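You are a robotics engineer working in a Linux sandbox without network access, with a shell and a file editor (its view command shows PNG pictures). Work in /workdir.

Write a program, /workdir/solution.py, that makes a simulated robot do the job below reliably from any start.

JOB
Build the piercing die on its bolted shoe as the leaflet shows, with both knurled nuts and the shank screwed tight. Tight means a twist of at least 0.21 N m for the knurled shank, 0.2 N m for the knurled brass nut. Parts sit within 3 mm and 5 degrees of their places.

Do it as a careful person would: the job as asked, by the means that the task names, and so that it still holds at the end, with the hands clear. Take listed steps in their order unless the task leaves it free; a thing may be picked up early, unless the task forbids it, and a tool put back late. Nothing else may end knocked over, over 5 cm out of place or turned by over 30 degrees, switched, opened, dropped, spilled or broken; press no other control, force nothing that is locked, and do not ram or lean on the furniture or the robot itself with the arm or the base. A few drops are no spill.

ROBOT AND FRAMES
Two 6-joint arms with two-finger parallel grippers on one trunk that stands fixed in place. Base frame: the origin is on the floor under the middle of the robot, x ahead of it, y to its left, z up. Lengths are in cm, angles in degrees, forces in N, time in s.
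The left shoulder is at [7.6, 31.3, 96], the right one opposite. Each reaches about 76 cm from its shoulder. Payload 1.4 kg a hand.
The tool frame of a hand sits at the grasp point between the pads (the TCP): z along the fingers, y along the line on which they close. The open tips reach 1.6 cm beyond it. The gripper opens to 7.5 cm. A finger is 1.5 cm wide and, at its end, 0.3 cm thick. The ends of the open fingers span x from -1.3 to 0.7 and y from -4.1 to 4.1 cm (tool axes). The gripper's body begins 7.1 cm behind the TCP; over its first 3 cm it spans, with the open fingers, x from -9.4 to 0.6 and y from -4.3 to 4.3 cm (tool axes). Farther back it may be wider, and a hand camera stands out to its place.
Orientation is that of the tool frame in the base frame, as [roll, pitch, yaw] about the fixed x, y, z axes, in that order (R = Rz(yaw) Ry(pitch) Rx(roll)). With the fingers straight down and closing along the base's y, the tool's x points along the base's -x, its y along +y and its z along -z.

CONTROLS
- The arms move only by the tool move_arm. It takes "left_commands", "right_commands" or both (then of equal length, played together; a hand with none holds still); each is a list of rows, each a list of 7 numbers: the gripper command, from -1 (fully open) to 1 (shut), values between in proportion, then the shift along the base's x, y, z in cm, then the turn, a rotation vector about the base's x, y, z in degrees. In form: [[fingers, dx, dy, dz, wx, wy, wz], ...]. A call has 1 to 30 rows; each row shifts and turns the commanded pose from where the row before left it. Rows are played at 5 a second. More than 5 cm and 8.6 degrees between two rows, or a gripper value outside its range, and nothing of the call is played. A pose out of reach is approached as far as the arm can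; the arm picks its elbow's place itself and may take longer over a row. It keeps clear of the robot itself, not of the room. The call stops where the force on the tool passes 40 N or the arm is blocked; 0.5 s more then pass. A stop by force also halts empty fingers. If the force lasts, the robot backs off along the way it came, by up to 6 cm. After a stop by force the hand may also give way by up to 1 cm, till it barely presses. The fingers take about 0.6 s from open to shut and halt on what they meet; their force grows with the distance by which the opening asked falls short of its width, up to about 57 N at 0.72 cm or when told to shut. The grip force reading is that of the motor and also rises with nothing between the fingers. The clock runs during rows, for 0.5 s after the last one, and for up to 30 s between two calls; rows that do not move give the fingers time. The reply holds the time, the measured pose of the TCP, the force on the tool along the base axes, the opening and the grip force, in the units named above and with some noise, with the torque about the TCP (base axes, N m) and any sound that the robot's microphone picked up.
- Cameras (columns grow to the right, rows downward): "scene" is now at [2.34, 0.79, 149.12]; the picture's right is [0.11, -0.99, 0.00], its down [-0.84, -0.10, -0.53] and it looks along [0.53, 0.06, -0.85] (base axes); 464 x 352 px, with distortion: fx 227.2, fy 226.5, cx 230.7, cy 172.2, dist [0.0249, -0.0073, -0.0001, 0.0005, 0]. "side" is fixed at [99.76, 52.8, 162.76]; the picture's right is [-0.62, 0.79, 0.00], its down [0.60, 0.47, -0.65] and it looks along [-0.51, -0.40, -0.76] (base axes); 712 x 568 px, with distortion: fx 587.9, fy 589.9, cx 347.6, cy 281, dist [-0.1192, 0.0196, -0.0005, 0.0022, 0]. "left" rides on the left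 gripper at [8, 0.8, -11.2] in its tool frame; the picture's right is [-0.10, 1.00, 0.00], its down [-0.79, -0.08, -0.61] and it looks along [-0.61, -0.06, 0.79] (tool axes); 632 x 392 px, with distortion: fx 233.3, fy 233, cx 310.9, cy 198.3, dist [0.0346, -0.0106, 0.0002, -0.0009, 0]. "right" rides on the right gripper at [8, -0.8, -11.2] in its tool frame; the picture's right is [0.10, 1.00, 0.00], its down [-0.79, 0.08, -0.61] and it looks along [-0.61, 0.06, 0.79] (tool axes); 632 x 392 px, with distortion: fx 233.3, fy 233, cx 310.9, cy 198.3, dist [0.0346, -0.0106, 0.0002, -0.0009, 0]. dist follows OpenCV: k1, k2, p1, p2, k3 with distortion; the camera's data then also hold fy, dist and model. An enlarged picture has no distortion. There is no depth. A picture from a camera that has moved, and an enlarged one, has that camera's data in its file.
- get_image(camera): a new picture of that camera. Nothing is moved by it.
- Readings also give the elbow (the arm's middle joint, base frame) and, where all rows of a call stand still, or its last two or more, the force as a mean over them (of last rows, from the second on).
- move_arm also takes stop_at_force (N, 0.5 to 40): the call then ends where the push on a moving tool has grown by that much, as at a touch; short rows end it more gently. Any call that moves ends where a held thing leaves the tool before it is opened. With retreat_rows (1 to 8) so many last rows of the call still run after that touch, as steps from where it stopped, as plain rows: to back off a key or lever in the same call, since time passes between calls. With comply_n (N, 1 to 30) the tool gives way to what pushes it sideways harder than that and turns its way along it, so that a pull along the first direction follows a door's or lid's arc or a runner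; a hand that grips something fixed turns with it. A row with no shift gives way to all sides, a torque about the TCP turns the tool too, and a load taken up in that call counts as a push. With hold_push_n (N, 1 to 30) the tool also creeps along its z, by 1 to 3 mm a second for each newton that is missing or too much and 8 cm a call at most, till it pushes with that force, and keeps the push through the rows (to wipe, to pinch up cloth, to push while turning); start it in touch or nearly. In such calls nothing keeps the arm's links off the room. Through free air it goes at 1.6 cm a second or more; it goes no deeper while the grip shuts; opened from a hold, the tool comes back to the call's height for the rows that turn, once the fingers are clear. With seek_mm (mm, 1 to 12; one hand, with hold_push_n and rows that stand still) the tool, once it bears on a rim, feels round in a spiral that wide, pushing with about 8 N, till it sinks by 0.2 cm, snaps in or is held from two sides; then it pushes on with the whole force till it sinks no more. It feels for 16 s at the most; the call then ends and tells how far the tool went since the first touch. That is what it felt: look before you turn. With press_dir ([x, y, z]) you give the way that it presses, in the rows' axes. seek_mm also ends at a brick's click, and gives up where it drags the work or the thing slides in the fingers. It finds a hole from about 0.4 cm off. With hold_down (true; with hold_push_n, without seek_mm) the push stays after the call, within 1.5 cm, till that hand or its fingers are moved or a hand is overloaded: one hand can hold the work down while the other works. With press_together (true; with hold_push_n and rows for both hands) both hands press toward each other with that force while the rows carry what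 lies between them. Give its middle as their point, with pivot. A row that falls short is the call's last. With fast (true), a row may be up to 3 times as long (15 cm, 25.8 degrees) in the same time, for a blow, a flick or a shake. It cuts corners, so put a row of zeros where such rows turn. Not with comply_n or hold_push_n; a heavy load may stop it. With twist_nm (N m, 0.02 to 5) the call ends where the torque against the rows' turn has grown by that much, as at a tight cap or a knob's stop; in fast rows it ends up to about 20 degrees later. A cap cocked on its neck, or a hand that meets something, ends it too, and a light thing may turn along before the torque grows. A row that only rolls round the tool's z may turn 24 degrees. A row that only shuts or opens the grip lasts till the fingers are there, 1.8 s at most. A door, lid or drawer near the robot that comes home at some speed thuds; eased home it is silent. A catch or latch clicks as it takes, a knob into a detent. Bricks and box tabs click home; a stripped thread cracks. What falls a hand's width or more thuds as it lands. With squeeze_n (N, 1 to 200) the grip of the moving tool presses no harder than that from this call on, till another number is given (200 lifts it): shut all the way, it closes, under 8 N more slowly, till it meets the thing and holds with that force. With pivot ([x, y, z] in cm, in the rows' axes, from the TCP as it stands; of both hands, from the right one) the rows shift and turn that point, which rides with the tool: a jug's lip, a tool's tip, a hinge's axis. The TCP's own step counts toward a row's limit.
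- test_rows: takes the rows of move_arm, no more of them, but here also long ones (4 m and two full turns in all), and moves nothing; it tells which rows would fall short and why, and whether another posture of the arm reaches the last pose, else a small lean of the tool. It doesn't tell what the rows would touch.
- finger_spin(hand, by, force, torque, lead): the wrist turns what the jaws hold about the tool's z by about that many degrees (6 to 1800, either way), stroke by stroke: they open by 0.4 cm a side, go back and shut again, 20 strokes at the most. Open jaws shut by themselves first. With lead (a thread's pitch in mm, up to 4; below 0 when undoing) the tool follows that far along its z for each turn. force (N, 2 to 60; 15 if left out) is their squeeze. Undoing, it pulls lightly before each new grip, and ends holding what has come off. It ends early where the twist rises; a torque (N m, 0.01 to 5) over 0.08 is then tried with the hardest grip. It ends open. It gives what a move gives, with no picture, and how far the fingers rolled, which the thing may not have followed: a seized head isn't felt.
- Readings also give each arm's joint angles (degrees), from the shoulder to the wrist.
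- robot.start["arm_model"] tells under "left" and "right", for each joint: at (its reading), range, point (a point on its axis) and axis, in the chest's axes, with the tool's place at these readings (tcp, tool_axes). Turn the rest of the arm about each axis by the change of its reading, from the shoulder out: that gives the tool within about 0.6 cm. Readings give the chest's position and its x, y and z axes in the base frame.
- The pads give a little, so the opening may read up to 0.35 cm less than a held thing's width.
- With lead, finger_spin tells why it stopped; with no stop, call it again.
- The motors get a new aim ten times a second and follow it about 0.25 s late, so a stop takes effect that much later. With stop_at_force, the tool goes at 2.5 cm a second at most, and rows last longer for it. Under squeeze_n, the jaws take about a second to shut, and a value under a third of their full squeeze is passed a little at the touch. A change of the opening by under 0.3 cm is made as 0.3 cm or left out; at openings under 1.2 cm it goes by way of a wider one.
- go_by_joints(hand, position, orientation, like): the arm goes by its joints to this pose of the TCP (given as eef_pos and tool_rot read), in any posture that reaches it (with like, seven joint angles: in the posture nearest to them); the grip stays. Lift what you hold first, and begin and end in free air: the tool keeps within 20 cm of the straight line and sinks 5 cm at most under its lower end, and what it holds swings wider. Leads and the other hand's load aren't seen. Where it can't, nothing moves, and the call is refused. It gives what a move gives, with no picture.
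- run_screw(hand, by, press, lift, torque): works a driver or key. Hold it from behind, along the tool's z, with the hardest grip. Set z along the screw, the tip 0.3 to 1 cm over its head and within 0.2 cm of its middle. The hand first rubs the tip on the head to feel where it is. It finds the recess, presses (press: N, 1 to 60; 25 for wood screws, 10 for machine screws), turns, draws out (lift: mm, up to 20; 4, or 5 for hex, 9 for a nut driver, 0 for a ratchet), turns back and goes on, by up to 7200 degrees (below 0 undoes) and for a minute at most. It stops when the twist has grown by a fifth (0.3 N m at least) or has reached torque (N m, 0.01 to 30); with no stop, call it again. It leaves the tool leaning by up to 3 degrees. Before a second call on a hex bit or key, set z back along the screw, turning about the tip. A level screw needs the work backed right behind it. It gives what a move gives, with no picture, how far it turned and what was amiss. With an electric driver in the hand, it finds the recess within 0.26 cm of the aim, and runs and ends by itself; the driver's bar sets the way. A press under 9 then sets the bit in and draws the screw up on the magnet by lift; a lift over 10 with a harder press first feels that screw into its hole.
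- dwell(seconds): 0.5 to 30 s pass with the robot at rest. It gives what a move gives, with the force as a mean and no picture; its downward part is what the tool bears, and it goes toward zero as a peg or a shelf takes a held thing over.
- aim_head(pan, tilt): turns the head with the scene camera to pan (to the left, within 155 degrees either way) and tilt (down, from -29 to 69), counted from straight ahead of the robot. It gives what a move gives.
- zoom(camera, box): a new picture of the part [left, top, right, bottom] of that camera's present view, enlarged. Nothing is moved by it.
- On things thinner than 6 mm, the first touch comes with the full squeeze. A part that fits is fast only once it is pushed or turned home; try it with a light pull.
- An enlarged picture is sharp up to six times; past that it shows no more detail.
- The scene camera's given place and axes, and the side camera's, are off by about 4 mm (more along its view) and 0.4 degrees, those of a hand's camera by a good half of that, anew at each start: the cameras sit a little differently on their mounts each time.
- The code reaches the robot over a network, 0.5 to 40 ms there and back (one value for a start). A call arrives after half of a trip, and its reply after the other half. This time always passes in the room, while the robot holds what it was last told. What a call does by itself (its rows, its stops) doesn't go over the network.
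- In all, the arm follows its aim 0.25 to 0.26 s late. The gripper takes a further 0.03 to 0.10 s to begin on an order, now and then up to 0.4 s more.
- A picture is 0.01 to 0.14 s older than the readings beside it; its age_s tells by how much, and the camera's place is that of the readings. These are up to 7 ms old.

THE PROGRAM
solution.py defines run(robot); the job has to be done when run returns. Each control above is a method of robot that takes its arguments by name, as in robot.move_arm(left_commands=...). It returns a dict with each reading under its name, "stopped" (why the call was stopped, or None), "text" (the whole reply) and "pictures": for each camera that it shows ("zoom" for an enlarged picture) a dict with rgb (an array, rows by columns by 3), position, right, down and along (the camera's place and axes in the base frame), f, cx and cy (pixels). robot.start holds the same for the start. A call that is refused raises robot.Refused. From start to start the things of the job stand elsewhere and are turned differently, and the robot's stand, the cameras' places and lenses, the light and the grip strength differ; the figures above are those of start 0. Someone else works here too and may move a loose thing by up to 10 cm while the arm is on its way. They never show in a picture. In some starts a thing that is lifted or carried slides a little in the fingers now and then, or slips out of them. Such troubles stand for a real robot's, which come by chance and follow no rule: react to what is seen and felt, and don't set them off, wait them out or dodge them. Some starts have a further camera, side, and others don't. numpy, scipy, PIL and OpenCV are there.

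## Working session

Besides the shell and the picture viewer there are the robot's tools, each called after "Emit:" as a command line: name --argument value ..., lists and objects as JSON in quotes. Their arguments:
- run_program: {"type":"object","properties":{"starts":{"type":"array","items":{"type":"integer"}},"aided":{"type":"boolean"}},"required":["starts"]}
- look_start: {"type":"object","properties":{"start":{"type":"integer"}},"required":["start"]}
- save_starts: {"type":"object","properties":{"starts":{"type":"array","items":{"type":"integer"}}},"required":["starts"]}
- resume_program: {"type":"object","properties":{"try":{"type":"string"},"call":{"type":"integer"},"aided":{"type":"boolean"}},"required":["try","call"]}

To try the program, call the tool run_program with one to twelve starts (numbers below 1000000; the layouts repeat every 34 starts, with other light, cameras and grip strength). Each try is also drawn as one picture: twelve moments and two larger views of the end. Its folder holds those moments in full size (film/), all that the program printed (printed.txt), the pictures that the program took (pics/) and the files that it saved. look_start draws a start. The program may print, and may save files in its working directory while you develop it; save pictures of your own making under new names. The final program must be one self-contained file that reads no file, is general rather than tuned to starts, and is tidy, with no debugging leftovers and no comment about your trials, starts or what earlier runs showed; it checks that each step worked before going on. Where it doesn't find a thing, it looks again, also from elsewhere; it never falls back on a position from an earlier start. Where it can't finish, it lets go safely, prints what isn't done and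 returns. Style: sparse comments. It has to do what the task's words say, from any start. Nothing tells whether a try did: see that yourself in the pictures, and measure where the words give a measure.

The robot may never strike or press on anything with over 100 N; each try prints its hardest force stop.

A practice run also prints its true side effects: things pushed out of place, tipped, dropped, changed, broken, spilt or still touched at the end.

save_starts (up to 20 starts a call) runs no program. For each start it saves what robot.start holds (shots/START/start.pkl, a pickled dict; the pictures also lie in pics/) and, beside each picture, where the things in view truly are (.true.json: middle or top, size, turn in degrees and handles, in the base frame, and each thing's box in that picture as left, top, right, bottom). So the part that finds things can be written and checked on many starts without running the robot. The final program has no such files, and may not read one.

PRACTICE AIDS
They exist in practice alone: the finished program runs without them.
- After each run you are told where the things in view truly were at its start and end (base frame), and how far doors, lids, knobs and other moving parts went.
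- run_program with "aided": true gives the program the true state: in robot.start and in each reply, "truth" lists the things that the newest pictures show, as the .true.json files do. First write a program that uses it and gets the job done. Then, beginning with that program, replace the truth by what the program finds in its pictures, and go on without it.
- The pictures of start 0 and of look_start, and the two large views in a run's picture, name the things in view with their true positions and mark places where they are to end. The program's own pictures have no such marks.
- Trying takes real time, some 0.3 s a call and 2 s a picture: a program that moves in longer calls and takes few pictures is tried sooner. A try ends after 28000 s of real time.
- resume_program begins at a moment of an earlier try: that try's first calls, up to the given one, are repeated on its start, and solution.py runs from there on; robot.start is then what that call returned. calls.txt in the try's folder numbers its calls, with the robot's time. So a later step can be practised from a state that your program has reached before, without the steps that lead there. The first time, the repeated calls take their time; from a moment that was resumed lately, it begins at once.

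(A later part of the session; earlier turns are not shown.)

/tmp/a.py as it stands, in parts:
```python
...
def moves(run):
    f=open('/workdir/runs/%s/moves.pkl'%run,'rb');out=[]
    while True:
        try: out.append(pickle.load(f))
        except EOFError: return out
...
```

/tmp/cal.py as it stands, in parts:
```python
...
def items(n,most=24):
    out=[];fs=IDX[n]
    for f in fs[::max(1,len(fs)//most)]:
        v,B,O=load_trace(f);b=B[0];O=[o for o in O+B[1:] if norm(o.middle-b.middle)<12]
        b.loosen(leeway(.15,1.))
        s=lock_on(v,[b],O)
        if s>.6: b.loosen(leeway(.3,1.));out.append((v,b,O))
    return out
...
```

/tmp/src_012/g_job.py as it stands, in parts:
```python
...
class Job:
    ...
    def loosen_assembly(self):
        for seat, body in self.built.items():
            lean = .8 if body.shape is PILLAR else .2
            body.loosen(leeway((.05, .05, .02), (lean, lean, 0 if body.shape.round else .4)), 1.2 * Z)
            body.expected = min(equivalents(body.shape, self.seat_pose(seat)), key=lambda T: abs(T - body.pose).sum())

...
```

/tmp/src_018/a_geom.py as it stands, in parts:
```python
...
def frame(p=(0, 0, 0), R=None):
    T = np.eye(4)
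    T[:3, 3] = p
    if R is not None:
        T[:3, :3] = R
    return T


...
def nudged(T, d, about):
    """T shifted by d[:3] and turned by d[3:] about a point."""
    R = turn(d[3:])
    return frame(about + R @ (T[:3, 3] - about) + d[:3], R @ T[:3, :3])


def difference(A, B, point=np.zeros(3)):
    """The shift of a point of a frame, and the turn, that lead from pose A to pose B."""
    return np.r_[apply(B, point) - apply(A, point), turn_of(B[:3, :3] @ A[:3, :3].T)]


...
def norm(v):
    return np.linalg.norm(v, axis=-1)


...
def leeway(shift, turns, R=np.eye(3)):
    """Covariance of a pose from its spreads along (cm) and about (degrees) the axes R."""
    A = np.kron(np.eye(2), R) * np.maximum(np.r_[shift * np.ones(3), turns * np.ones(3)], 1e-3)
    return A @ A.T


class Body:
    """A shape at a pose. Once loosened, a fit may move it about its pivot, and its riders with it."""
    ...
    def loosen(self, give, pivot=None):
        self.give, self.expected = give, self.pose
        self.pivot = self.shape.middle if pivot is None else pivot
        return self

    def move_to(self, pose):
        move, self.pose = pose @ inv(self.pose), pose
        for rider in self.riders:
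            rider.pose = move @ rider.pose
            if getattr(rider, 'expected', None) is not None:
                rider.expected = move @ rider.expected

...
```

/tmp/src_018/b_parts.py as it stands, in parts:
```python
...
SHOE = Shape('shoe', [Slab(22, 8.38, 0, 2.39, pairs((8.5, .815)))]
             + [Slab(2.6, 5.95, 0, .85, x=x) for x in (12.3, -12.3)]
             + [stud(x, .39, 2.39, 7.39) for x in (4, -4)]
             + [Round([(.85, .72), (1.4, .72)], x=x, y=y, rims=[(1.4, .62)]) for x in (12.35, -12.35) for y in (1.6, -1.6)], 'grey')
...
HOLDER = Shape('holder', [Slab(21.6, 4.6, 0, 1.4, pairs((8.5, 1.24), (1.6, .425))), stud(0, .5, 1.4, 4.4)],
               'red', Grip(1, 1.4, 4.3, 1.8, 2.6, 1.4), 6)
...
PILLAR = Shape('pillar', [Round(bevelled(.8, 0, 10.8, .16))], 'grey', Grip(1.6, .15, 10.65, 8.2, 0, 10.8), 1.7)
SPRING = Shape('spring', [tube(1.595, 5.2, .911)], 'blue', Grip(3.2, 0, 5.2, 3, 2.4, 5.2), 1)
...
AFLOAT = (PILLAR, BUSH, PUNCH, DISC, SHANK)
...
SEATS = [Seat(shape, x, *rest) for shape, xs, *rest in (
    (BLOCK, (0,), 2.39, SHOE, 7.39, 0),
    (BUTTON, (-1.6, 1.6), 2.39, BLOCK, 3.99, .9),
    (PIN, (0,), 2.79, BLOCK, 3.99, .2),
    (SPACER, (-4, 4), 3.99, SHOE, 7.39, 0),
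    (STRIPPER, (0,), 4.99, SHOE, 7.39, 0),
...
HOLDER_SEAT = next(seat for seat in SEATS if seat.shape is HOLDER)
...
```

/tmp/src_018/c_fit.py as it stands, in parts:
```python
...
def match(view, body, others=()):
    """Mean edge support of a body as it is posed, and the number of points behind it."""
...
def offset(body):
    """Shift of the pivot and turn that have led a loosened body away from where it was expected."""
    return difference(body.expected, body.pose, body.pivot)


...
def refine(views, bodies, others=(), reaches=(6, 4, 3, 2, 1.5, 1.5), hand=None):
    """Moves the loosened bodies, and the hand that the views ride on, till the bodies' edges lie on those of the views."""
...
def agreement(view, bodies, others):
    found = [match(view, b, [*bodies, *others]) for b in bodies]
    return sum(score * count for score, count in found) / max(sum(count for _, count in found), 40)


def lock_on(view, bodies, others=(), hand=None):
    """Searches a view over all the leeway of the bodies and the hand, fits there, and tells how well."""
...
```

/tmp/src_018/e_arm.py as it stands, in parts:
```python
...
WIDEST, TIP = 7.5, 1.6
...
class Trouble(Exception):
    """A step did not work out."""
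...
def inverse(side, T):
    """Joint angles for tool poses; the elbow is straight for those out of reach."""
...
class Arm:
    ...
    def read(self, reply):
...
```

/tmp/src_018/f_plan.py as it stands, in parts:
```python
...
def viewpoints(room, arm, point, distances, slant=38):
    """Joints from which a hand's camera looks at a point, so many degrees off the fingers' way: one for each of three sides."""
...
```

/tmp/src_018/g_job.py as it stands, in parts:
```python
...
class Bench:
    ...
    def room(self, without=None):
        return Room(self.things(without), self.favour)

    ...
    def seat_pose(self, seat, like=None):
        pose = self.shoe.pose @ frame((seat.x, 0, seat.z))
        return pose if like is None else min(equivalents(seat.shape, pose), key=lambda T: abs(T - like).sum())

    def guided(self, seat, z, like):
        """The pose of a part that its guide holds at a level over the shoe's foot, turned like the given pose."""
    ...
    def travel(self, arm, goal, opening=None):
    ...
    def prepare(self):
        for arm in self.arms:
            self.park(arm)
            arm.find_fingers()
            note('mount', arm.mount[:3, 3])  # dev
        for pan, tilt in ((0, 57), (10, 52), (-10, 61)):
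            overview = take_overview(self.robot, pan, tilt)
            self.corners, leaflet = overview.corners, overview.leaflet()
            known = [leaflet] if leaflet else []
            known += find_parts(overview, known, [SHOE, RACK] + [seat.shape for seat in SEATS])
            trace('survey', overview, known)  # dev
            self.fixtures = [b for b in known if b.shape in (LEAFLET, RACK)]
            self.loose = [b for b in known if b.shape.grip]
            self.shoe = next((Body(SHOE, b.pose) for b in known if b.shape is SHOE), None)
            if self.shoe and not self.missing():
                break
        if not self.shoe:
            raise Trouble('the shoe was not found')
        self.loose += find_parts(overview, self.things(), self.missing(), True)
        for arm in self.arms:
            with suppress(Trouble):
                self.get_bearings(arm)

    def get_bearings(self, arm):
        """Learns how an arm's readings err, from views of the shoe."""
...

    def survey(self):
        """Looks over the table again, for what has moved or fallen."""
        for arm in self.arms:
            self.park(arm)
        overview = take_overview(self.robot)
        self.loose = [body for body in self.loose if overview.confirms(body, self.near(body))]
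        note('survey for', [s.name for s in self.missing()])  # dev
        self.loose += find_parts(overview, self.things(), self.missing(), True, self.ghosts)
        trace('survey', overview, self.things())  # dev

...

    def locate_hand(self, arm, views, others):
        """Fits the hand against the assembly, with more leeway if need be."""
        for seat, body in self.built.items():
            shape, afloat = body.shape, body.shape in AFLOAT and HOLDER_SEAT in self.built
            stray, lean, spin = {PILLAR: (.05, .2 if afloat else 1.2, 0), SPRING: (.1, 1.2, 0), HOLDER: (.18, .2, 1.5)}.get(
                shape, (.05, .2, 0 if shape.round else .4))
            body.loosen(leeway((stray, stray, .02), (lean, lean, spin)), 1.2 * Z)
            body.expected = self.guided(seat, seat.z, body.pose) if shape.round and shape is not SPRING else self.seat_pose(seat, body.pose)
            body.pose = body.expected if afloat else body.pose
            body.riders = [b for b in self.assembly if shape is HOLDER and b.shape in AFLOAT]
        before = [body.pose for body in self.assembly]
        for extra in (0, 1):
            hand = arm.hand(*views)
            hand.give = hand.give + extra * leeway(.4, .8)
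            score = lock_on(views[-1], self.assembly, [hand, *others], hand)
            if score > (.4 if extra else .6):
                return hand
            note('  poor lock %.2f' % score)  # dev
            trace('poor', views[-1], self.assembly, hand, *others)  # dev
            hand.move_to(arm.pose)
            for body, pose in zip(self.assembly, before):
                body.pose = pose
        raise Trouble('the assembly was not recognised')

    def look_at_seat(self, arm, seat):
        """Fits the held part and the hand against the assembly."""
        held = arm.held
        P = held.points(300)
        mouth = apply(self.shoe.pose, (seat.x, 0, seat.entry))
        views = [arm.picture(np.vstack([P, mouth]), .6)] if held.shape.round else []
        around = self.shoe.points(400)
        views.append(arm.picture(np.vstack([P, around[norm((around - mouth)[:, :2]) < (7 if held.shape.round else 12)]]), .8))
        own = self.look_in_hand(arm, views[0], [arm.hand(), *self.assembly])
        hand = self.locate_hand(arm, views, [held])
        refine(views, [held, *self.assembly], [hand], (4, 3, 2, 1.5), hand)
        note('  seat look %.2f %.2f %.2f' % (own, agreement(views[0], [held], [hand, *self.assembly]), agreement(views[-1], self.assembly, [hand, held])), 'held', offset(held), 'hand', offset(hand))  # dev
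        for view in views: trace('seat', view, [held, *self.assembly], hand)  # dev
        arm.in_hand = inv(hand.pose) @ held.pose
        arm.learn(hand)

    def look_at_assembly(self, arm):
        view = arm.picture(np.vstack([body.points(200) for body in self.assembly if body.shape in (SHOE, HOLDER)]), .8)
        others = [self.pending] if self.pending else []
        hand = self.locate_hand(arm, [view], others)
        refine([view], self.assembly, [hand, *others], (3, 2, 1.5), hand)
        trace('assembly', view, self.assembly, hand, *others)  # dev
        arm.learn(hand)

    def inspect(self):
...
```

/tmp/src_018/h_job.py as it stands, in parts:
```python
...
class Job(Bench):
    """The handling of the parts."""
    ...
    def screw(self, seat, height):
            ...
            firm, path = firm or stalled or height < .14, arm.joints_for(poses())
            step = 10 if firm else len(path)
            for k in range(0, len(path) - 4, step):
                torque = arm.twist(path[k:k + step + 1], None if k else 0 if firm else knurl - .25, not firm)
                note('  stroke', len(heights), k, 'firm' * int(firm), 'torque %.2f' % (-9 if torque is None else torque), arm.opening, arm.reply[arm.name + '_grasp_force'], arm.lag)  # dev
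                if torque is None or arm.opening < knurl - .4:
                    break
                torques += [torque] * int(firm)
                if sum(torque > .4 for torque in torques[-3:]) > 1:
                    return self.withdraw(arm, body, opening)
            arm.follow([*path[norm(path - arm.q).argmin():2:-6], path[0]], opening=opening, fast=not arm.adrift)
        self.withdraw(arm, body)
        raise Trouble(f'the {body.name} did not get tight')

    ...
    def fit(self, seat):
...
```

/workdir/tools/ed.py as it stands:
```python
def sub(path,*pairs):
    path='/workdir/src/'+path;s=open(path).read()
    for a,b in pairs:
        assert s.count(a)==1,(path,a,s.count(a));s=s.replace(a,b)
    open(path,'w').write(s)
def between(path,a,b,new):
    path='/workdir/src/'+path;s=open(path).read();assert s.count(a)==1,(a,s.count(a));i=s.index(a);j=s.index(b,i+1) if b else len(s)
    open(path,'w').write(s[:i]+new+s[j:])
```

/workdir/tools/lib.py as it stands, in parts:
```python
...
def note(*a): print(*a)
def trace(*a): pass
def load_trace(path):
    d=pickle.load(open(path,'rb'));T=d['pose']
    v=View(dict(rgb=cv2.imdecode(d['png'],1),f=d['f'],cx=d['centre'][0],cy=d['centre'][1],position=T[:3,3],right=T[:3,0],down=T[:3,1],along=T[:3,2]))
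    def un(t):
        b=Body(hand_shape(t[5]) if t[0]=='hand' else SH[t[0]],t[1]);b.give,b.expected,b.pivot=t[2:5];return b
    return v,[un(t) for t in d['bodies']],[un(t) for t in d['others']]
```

View /workdir/pics/m.png

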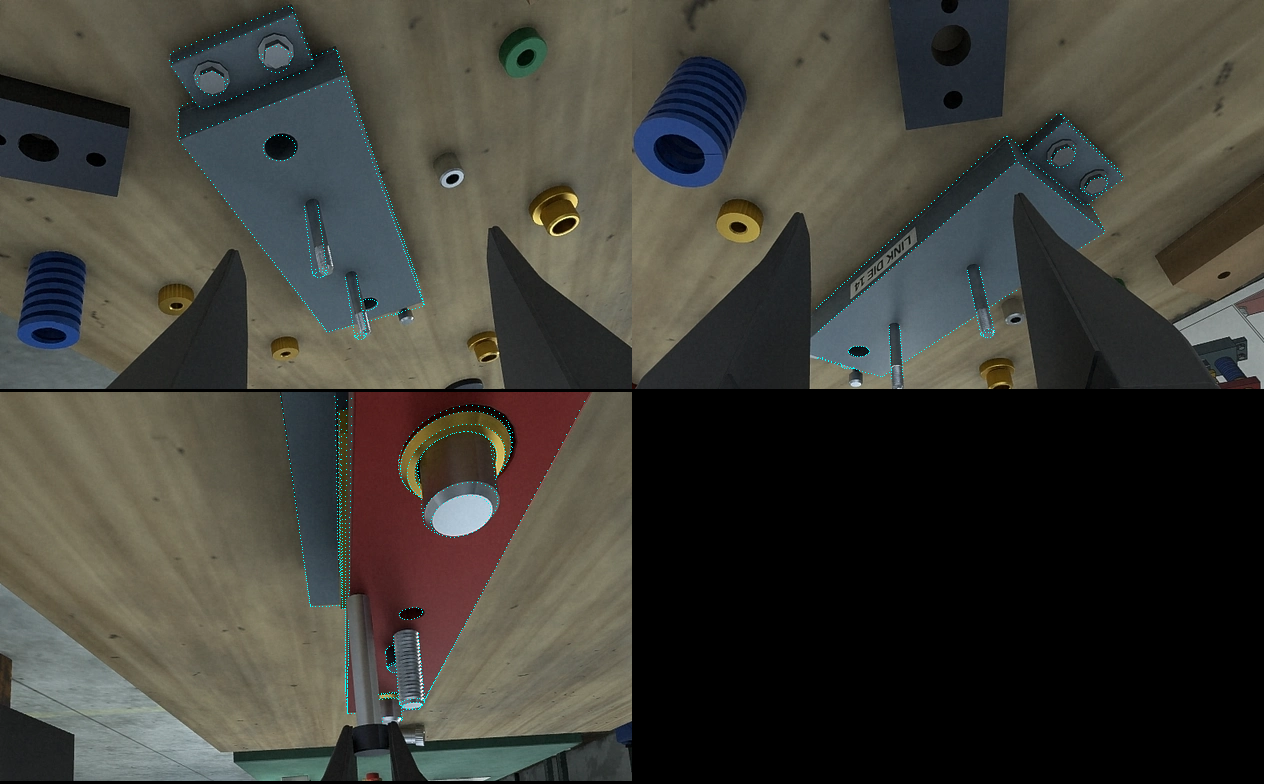

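```bash
cd /workdir; cat > /tmp/p5.py <<'EOF'
exec(open('/workdir/tools/lib.py').read())
import re
np.set_printoptions(precision=1,suppress=True,linewidth=200,formatter={'float':lambda x:'%5.1f'%x})
def series(run):
    h=open('/workdir/runs/%s/moves.pkl'%run,'rb');R=[]
    while True:
        try: R.append(pickle.load(h)[2])
        except EOFError: break
    ts={int(l.split()[0]):float(l.split()[1]) for l in open('/workdir/runs/%s/log.txt'%run) if re.match(r'\d+ \d+ ',l)}
    for f in sorted(glob.glob('/workdir/runs/%s/tr/*.pkl'%run)):
        n=int(f.split('/')[-1][:4]);tag=f.split('/')[-1][5:-4]
        if tag not in('bearings','look','seat','check') or n not in ts: continue
        d=pickle.load(open(f,'rb'));P=[o for o in d['others'] if o[0]=='hand'][0][1]
        cands=[r for r in R if abs(r['t']-ts[n])<=.51]
        best=min(((norm(np.array(r[s+'_eef_pos'])-P[:3,3]),s,r) for r in cands[-1:] for s in('left','right')),key=lambda x:x[0],default=None)
        if not best: continue
        _,s,r=best
        T=frame(r[s+'_eef_pos'],Rotation.from_euler('xyz',r[s+'_tool_rot'],degrees=True).as_matrix())
        yield n,tag,s,T,P
if __name__=='__main__':
  for n,tag,s,T,P in series(sys.argv[1]):
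    if s==sys.argv[2]:
        side=1 if s=='left' else -1
        print(n,tag[:5],'q',inverse(side,T),'d',difference(T,P),'dq',inverse(side,P)-inverse(side,T))
EOF
python3 /tmp/p5.py 018_start13 left; python3 /tmp/p5.py 018_start13 right | awk 'NR%9==1'
```

```text
25 beari q [-34.0  63.3  30.6  76.9 -18.7 -70.1] d [  0.2  -1.2   1.2  -1.4  -1.2   1.3] dq [ -0.9   2.0  -6.3   1.8  -0.1   2.3]
27 beari q [-49.1  54.3  51.5  65.3  -0.3  -0.0] d [ -1.9   0.5  -1.1   1.4   2.3   1.9] dq [ -1.0  -1.5   5.4  -1.4  -0.5   2.9]
78 look q [ -7.8  35.1 103.7  42.5  -1.4   6.8] d [  0.1  -0.0   0.2   0.9  -1.3  -0.0] dq [ -0.5  -1.2   1.1  -1.1   1.1   0.5]
80 look q [ -6.5  37.5 103.4  40.5  -0.5   7.2] d [ -0.1  -0.2   0.2   1.0  -1.8  -0.5] dq [ -0.9  -1.7   2.2  -2.2   1.2   0.4]
201 look q [  4.1  61.8  56.1  63.2  -1.8 -25.5] d [ -0.3   0.2   0.2   1.4  -2.4   0.4] dq [ -0.1  -3.9   6.9  -5.4   1.2   0.5]
203 look q [  4.0  63.3  55.5  63.8  -0.7 -29.1] d [ -0.3   0.2   0.2   1.2  -2.9   0.4] dq [ -0.0  -4.6   8.2  -6.5   1.0   0.4]
420 look q [-17.3  46.0  62.7  49.1   6.3  15.3] d [ -0.3  -0.5   1.2  -0.5  -3.4   1.1] dq [ -1.0  -4.3   5.5  -4.3   1.3   1.6]
422 look q [-15.8  48.9  62.3  49.5   6.6  13.6] d [ -0.4  -0.6   1.1  -0.2  -3.6   0.8] dq [ -1.1  -4.7   6.5  -5.1   1.4   1.5]
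430 seat q [-42.3  50.3  55.3  51.6  -4.0  -6.1] d [ -1.3  -1.7   0.8  -3.1  -5.1   4.9] dq [ -3.3  -6.5  11.2 -10.7   4.8   6.8]
433 seat q [-39.5  52.7  55.1  50.6  -6.5 -11.3] d [ -1.5  -1.8   0.8  -2.6  -5.3   4.7] dq [ -3.5  -7.0  12.2 -11.4   4.8   6.7]
441 check q [-39.7  55.3  49.4  56.6  -6.5 -10.7] d [ -1.4  -1.8   0.7  -2.4  -5.4   4.7] dq [ -3.4  -7.7  13.6 -12.1   4.6   6.8]
615 look q [-27.7  48.6  78.0  17.2  16.4  16.9] d [ -0.6  -1.0   2.0  -3.1  -5.5   4.2] dq [ -2.0  -5.0   7.0  -6.8   3.8   5.2]
617 look q [-27.3  51.4  77.7  15.3  17.1  16.2] d [ -0.8  -1.3   1.8  -3.1  -5.6   4.0] dq [ -2.3  -5.0   7.5  -7.3   3.7   5.3]
30 beari q [ 23.4  41.3  78.2  67.6  -7.6  52.2] d [ -0.1  -0.2   0.1  -0.1  -0.5   0.2] dq [ -0.1  -0.9   1.3  -0.9  -0.3   0.2]
58 look q [ 23.5  63.7  52.6  63.9   0.1  83.9] d [ -0.2  -0.2   0.0  -0.1  -0.5   0.4] dq [  0.0  -1.6   3.1  -2.0  -0.3   0.4]
115 seat q [ 17.1  39.8  90.8  49.8   0.7 -106.0] d [ -0.4  -0.4  -0.1  -0.4  -0.3   0.5] dq [ -0.2  -0.9   1.7  -1.0  -0.5   0.7]
157 check q [ 19.2  49.1  71.5  60.1   1.1 -15.0] d [ -0.2  -0.3  -0.1  -0.5  -0.7   0.3] dq [ -0.1  -1.0   2.0  -1.4  -0.7   0.3]
194 seat q [ 27.8  29.5 100.6  27.0 -10.7 -26.3] d [ -0.4  -0.3   0.0  -0.6  -0.5   0.5] dq [  0.2  -1.1   1.8  -0.9  -0.6   0.6]
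249 seat q [ 14.4  44.5  72.8  63.3   0.8 -14.4] d [ -0.2  -0.4   0.0  -0.5  -0.5   0.1] dq [ -0.2  -1.1   1.8  -1.0  -0.6   0.3]
283 check q [ 15.3  38.0  89.4  58.2  14.4 112.7] d [ -0.3  -0.2  -0.0  -0.3  -0.3   0.5] dq [  0.0  -0.8   1.5  -0.7  -0.4   0.4]
319 seat q [ 27.5  51.1  63.2  65.7   0.9  19.6] d [ -0.2  -0.2  -0.1  -0.4  -0.6   0.6] dq [  0.1  -1.2   2.4  -1.6  -0.6   0.5]
351 check q [ 25.4  44.7  78.3  63.9  14.6 112.6] d [ -0.2  -0.1   0.0   0.0  -1.0   0.5] dq [  0.1  -1.3   2.3  -1.7  -0.4   0.3]
396 check q [ 25.9  37.3  86.2  44.0   9.1  34.5] d [ -0.3  -0.2  -0.1  -0.4  -0.6   0.5] dq [  0.2  -1.0   2.0  -1.3  -0.5   0.5]
455 seat q [ 13.7  34.5  76.0  68.3   0.0  46.0] d [ -0.2  -0.1   0.1  -0.5   0.1   0.4] dq [  0.2  -0.4   0.5   0.0  -0.4   0.2]
494 seat q [  8.5  40.4  68.9  71.9   0.4  -9.4] d [ -0.2  -0.4   0.0  -0.5  -0.4   0.0] dq [ -0.2  -1.0   1.6  -0.9  -0.6   0.3]
526 look q [-52.6  26.2 117.1  37.2   0.4 -97.9] d [ -0.4  -0.2   0.1  -0.4  -0.0   0.5] dq [ -0.7  -0.4   0.2  -0.1  -0.2   1.2]
567 seat q [ 23.8  48.0  59.8  74.1  -1.6  21.0] d [ -0.1  -0.1  -0.1   0.0  -0.7   0.4] dq [  0.1  -1.3   2.4  -1.7  -0.3   0.3]
612 check q [  7.7  27.2  98.1  44.1  40.9  72.3] d [ -0.5  -0.3  -0.0  -0.4  -0.5   0.2] dq [ -0.2  -1.4   2.0  -0.7  -0.4   0.7]
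683 look q [-24.5  65.3  52.1  63.6   0.1  96.2] d [ -0.2  -0.2  -0.1  -0.1  -0.4   0.6] dq [ -0.3  -0.8   1.8  -1.3   0.1   0.9]
721 check q [ 42.6  41.5  77.5  73.6 -43.5  72.1] d [ -0.1  -0.1  -0.0   0.1   0.1   0.4] dq [  0.0  -0.7   1.1  -0.7   0.1   0.6]
755 check q [ 20.4  36.2  79.1  70.5  14.6 113.4] d [ -0.1  -0.3   0.0  -0.4  -0.4   0.3] dq [ -0.1  -0.7   1.0  -0.4  -0.6   0.4]
```

```bash
cd /workdir; grep -c "poor lock" runs/01[5-8]_start*/log.txt | tr '\n' ' '; cat > /tmp/e3.py <<'EOF'
exec(open('/workdir/tools/ed.py').read())
between('g_job.py', "    def locate_hand(", "    def look_at_seat(", '''    def loosen_assembly(self, poses):
        for body, pose in zip(self.assembly, poses):
            body.pose = pose
        for seat, body in self.built.items():
            shape, afloat = body.shape, body.shape in AFLOAT and HOLDER_SEAT in self.built
            stray, lean, spin = {PILLAR: (.05, .2 if afloat else 1.2, 0), SPRING: (.1, 1.2, 0), HOLDER: (.18, .2, 1.5)}.get(
                shape, (.05, .2, 0 if shape.round else .4))
            body.loosen(leeway((stray, stray, .02), (lean, lean, spin)), 1.2 * Z)
            body.expected = self.guided(seat, seat.z, body.pose) if shape.round and shape is not SPRING else self.seat_pose(seat, body.pose)
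            body.pose = body.expected if afloat else body.pose
            body.riders = [b for b in self.assembly if shape is HOLDER and b.shape in AFLOAT]

    def locate_hand(self, arm, views, others):
        """Fits the hand against the assembly; if need be with more leeway, and from scattered starts."""
        hand, before, tried = arm.hand(*views), [body.pose for body in self.assembly], []
        narrow, scatter = hand.give, np.random.default_rng(0).normal(size=(14, 6)) * np.repeat([1, 2], 3)
        for widening, start in [(0, np.zeros(6)), (1, np.zeros(6)), *((9, start) for start in scatter)]:
            self.loosen_assembly(before)
            hand.give = narrow + widening * leeway(.4, .8)
            hand.move_to(nudged(arm.pose, start, arm.pose[:3, 3]))
            score = lock_on(views[-1], self.assembly, [hand, *others], hand) - .008 * widening
            if score > .6:
                return hand
            note('  poor lock %.2f' % score, offset(hand))  # dev
            if not widening: trace('poor', views[-1], self.assembly, hand, *others)  # dev
            tried.append((score, hand.give, hand.pose, [body.pose for body in self.assembly]))
        score, hand.give, pose, poses = max(tried, key=lambda fit: fit[0])
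        self.loosen_assembly(poses if score > .42 else before)
        hand.move_to(pose if score > .42 else arm.pose)
        if score <= .42:
            raise Trouble('the assembly was not recognised')
        return hand

''')
between('g_job.py', "        for arm in self.arms:\n            with suppress(Trouble):\n                self.get_bearings(arm)", "    def survey(", '''        # Views of the shoe tell how each arm's readings err.
        for arm in self.arms:
            for joints in viewpoints(self.room(), arm, self.shoe.middle, (24, 28, 32)):
                with suppress(Trouble):
                    self.travel(arm, joints, WIDEST)
                    self.look_at_assembly(arm, 4)

''')
sub('g_job.py', ("def look_at_assembly(self, arm):", "def look_at_assembly(self, arm, margin=.8):"),
 ("if body.shape in (SHOE, HOLDER)]), .8)", "if body.shape in (SHOE, HOLDER)]), margin)"),
 ("        trace('assembly', view, self.assembly, hand, *others)  # dev\n", "        trace('assembly', view, self.assembly, hand, *others)  # dev\n        note('  assembly look', arm.name, '%.2f' % agreement(view, self.assembly, [hand, *others]), 'hand', offset(hand))  # dev\n"))
sub('h_job.py', ("                if sum(torque > .4 for torque in torques[-3:]) > 1:\n", "                if sum(torque > .38 for torque in torques) > 1 or sum(torque > .32 for torque in torques) > 2:\n"))
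EOF
python3 /tmp/e3.py
cat > /tmp/p6.py <<'EOF'
exec(open('/workdir/tools/lib.py').read())
np.set_printoptions(precision=2,suppress=True,linewidth=200)
class FA:
    def __init__(s,h,v,held): s.h=h; s.pose=h.expected; s.give=h.give; s.held=held
    def hand(s,*views):
        return Body(s.h.shape,s.pose,list(views)+s.held).loosen(s.give,np.zeros(3))
for f in sys.argv[1:]:
    v,bodies,others=load_trace('/workdir/runs/%s.pkl'%f.replace(':','/tr/'))
    hand=others[0];hand.riders=[v]+others[1:];hand.move_to(hand.expected)
    b=Job.__new__(Job);b.shoe=Body(SHOE,bodies[0].pose);b.built={s:Body(x.shape,x.pose) for s,x in zip(SEATS,bodies[1:])};b.pending=None
    t=time.time()
    try:
        h=b.locate_hand(FA(hand,v,others[1:]),[v],others[1:]);refine([v],b.assembly,[h,*others[1:]],(3,2,1.5),h);print(f,'OK %.2f'%agreement(v,b.assembly,[h]+others[1:]),offset(h),'%.1fs'%(time.time()-t))
    except Trouble as e: print(f,e,'%.1fs'%(time.time()-t))
EOF
python3 /tmp/p6.py 018_start13:0025_bearings 018_start13:0027_bearings 018_start13:0626_poor $(ls runs/01[5-7]_start*/tr/*_poor.pkl | sed 's#runs/##; s#/tr/#:#; s#.pkl##' | head -8) | cut -c1-110
```

```text
runs/015_start2/log.txt:1 runs/015_start4/log.txt:2 runs/015_start5/log.txt:1 runs/015_start7/log.txt:0 runs/016_start14/log.txt:0 runs/016_start6/log.txt:1 runs/016_start8/log.txt:0 runs/016_start9/log.txt:0 runs/017_start15/log.txt:1 runs/017_start16/log.txt:3 runs/017_start17/log.txt:0 runs/017_start18/log.txt:0 runs/018_start10/log.txt:0 runs/018_start11/log.txt:0 runs/018_start12/log.txt:0 runs/018_start13/log.txt:2   poor lock 0.42 [ 0.16 -1.33  1.17 -1.35 -1.26  1.32]
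  poor lock 0.42 [-0.01 -1.34  1.17 -1.45 -1.74  1.18]
018_start13:0025_bearings OK 0.91 [-1.48 -1.17  1.41 -1.58 -6.92  4.12] 0.6s
  poor lock 0.45 [-1.93  0.43 -1.06  1.25  2.28  1.98]
  poor lock 0.46 [-1.99  0.39 -1.14  1.2   2.08  2.2 ]
018_start13:0027_bearings OK 0.83 [-2.98  0.05 -2.05  0.97 -3.03  4.37] 0.7s
  poor lock 0.09 [-0.48 -0.34  0.85 -0.4   0.12 -0.06]
  poor lock 0.30 [-2.05 -0.19 -0.73  0.93  0.88  0.64]
018_start13:0626_poor OK 0.84 [-2.49  1.21 -1.79  1.23  1.    0.38] 3.9s
015_start2:0904_poor OK 0.77 [ 0.    0.03  0.09  0.53 -0.12  0.04] 1.7s
  poor lock 0.51 [ 0.22 -0.02  0.22 -0.07 -0.02  0.01]
015_start4:0605_poor OK 0.94 [ 0.59  0.03  0.65 -0.09 -0.79  0.12] 1.8s
015_start4:0928_poor OK 0.82 [ 0.31 -0.42  0.06 -0.03 -0.22 -0.27] 1.7s
015_start5:0751_poor OK 0.76 [ 0.04 -0.03  0.14 -0.13 -0.13  0.12] 1.8s
  poor lock 0.57 [-0.83  0.23  0.29  0.05 -0.03 -0.04]
  poor lock 0.53 [-0.77 -0.02 -0.31  0.41  0.13  0.09]
  poor lock 0.56 [-0.87  0.32  0.1   1.62 -0.22 -0.1 ]
  poor lock 0.35 [-0.81 -0.24 -0.65 -0.64 -1.13  2.63]
  poor lock 0.53 [-0.96 -0.01 -0.32  0.48 -4.15  0.19]
  poor lock 0.55 [-0.67  0.23  0.23  2.16 -1.49  0.04]
  poor lock 0.51 [-0.63  0.31  0.09  1.96 -1.18  0.03]
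  poor lock 0.56 [-0.83  0.06 -0.3   0.4  -2.8   0.14]
  poor lock 0.57 [-0.79  0.03 -0.31  0.38 -2.49  0.09]
  poor lock 0.57 [-0.86  0.25  0.43 -0.94 -0.16 -0.1 ]
  poor lock 0.38 [-0.76  0.45  0.89 -1.78 -2.04  0.2 ]
016_start6:1927_poor OK 0.69 [-0.88  0.15  0.08  1.83 -0.28 -0.07] 18.2s
  poor lock 0.27 [-0.16  0.08 -0.09  0.02 -0.17  0.03]
017_start15:0636_poor OK 0.65 [-0.54  0.35 -1.12 -0.1  -0.36  0.13] 2.2s
  poor lock 0.10 [ 0.02 -0.17 -0.14 -0.06 -0.08  0.14]
  poor lock 0.46 [ 0.48 -0.75  1.27 -0.39 -1.22 -0.13]
017_start16:0338_poor OK 0.78 [ 0.41 -0.55  1.34 -1.65 -1.54 -0.4 ] 1.4s
  poor lock 0.11 [-0.27  0.19 -0.43 -0.02  0.06 -0.  ]
  poor lock 0.19 [-1.13  1.16 -0.53  0.18  0.16 -0.25]
017_start16:0341_poor OK 0.79 [-0.62  0.67 -1.69  1.44  1.26 -0.7 ] 1.7s
```

```bash
cd /workdir && wc -l src/*.py && ls runs | tail
```

```text
   306 src/a_geom.py
    86 src/b_parts.py
   248 src/c_fit.py
   271 src/d_find.py
    75 src/dev_main.py
   318 src/e_arm.py
    19 src/exp1.py
    52 src/exp2.py
    54 src/exp3.py
    33 src/exp4.py
   341 src/f_plan.py
   324 src/g_job.py
   380 src/h_job.py
    68 src/kin0.py
    41 src/x_exp.py
    41 src/x_ik.py
    16 src/x_try.py
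  2673 total
016_start8
016_start9
017_start15
017_start16
017_start17
017_start18
018_start10
018_start11
018_start12
018_start13
```

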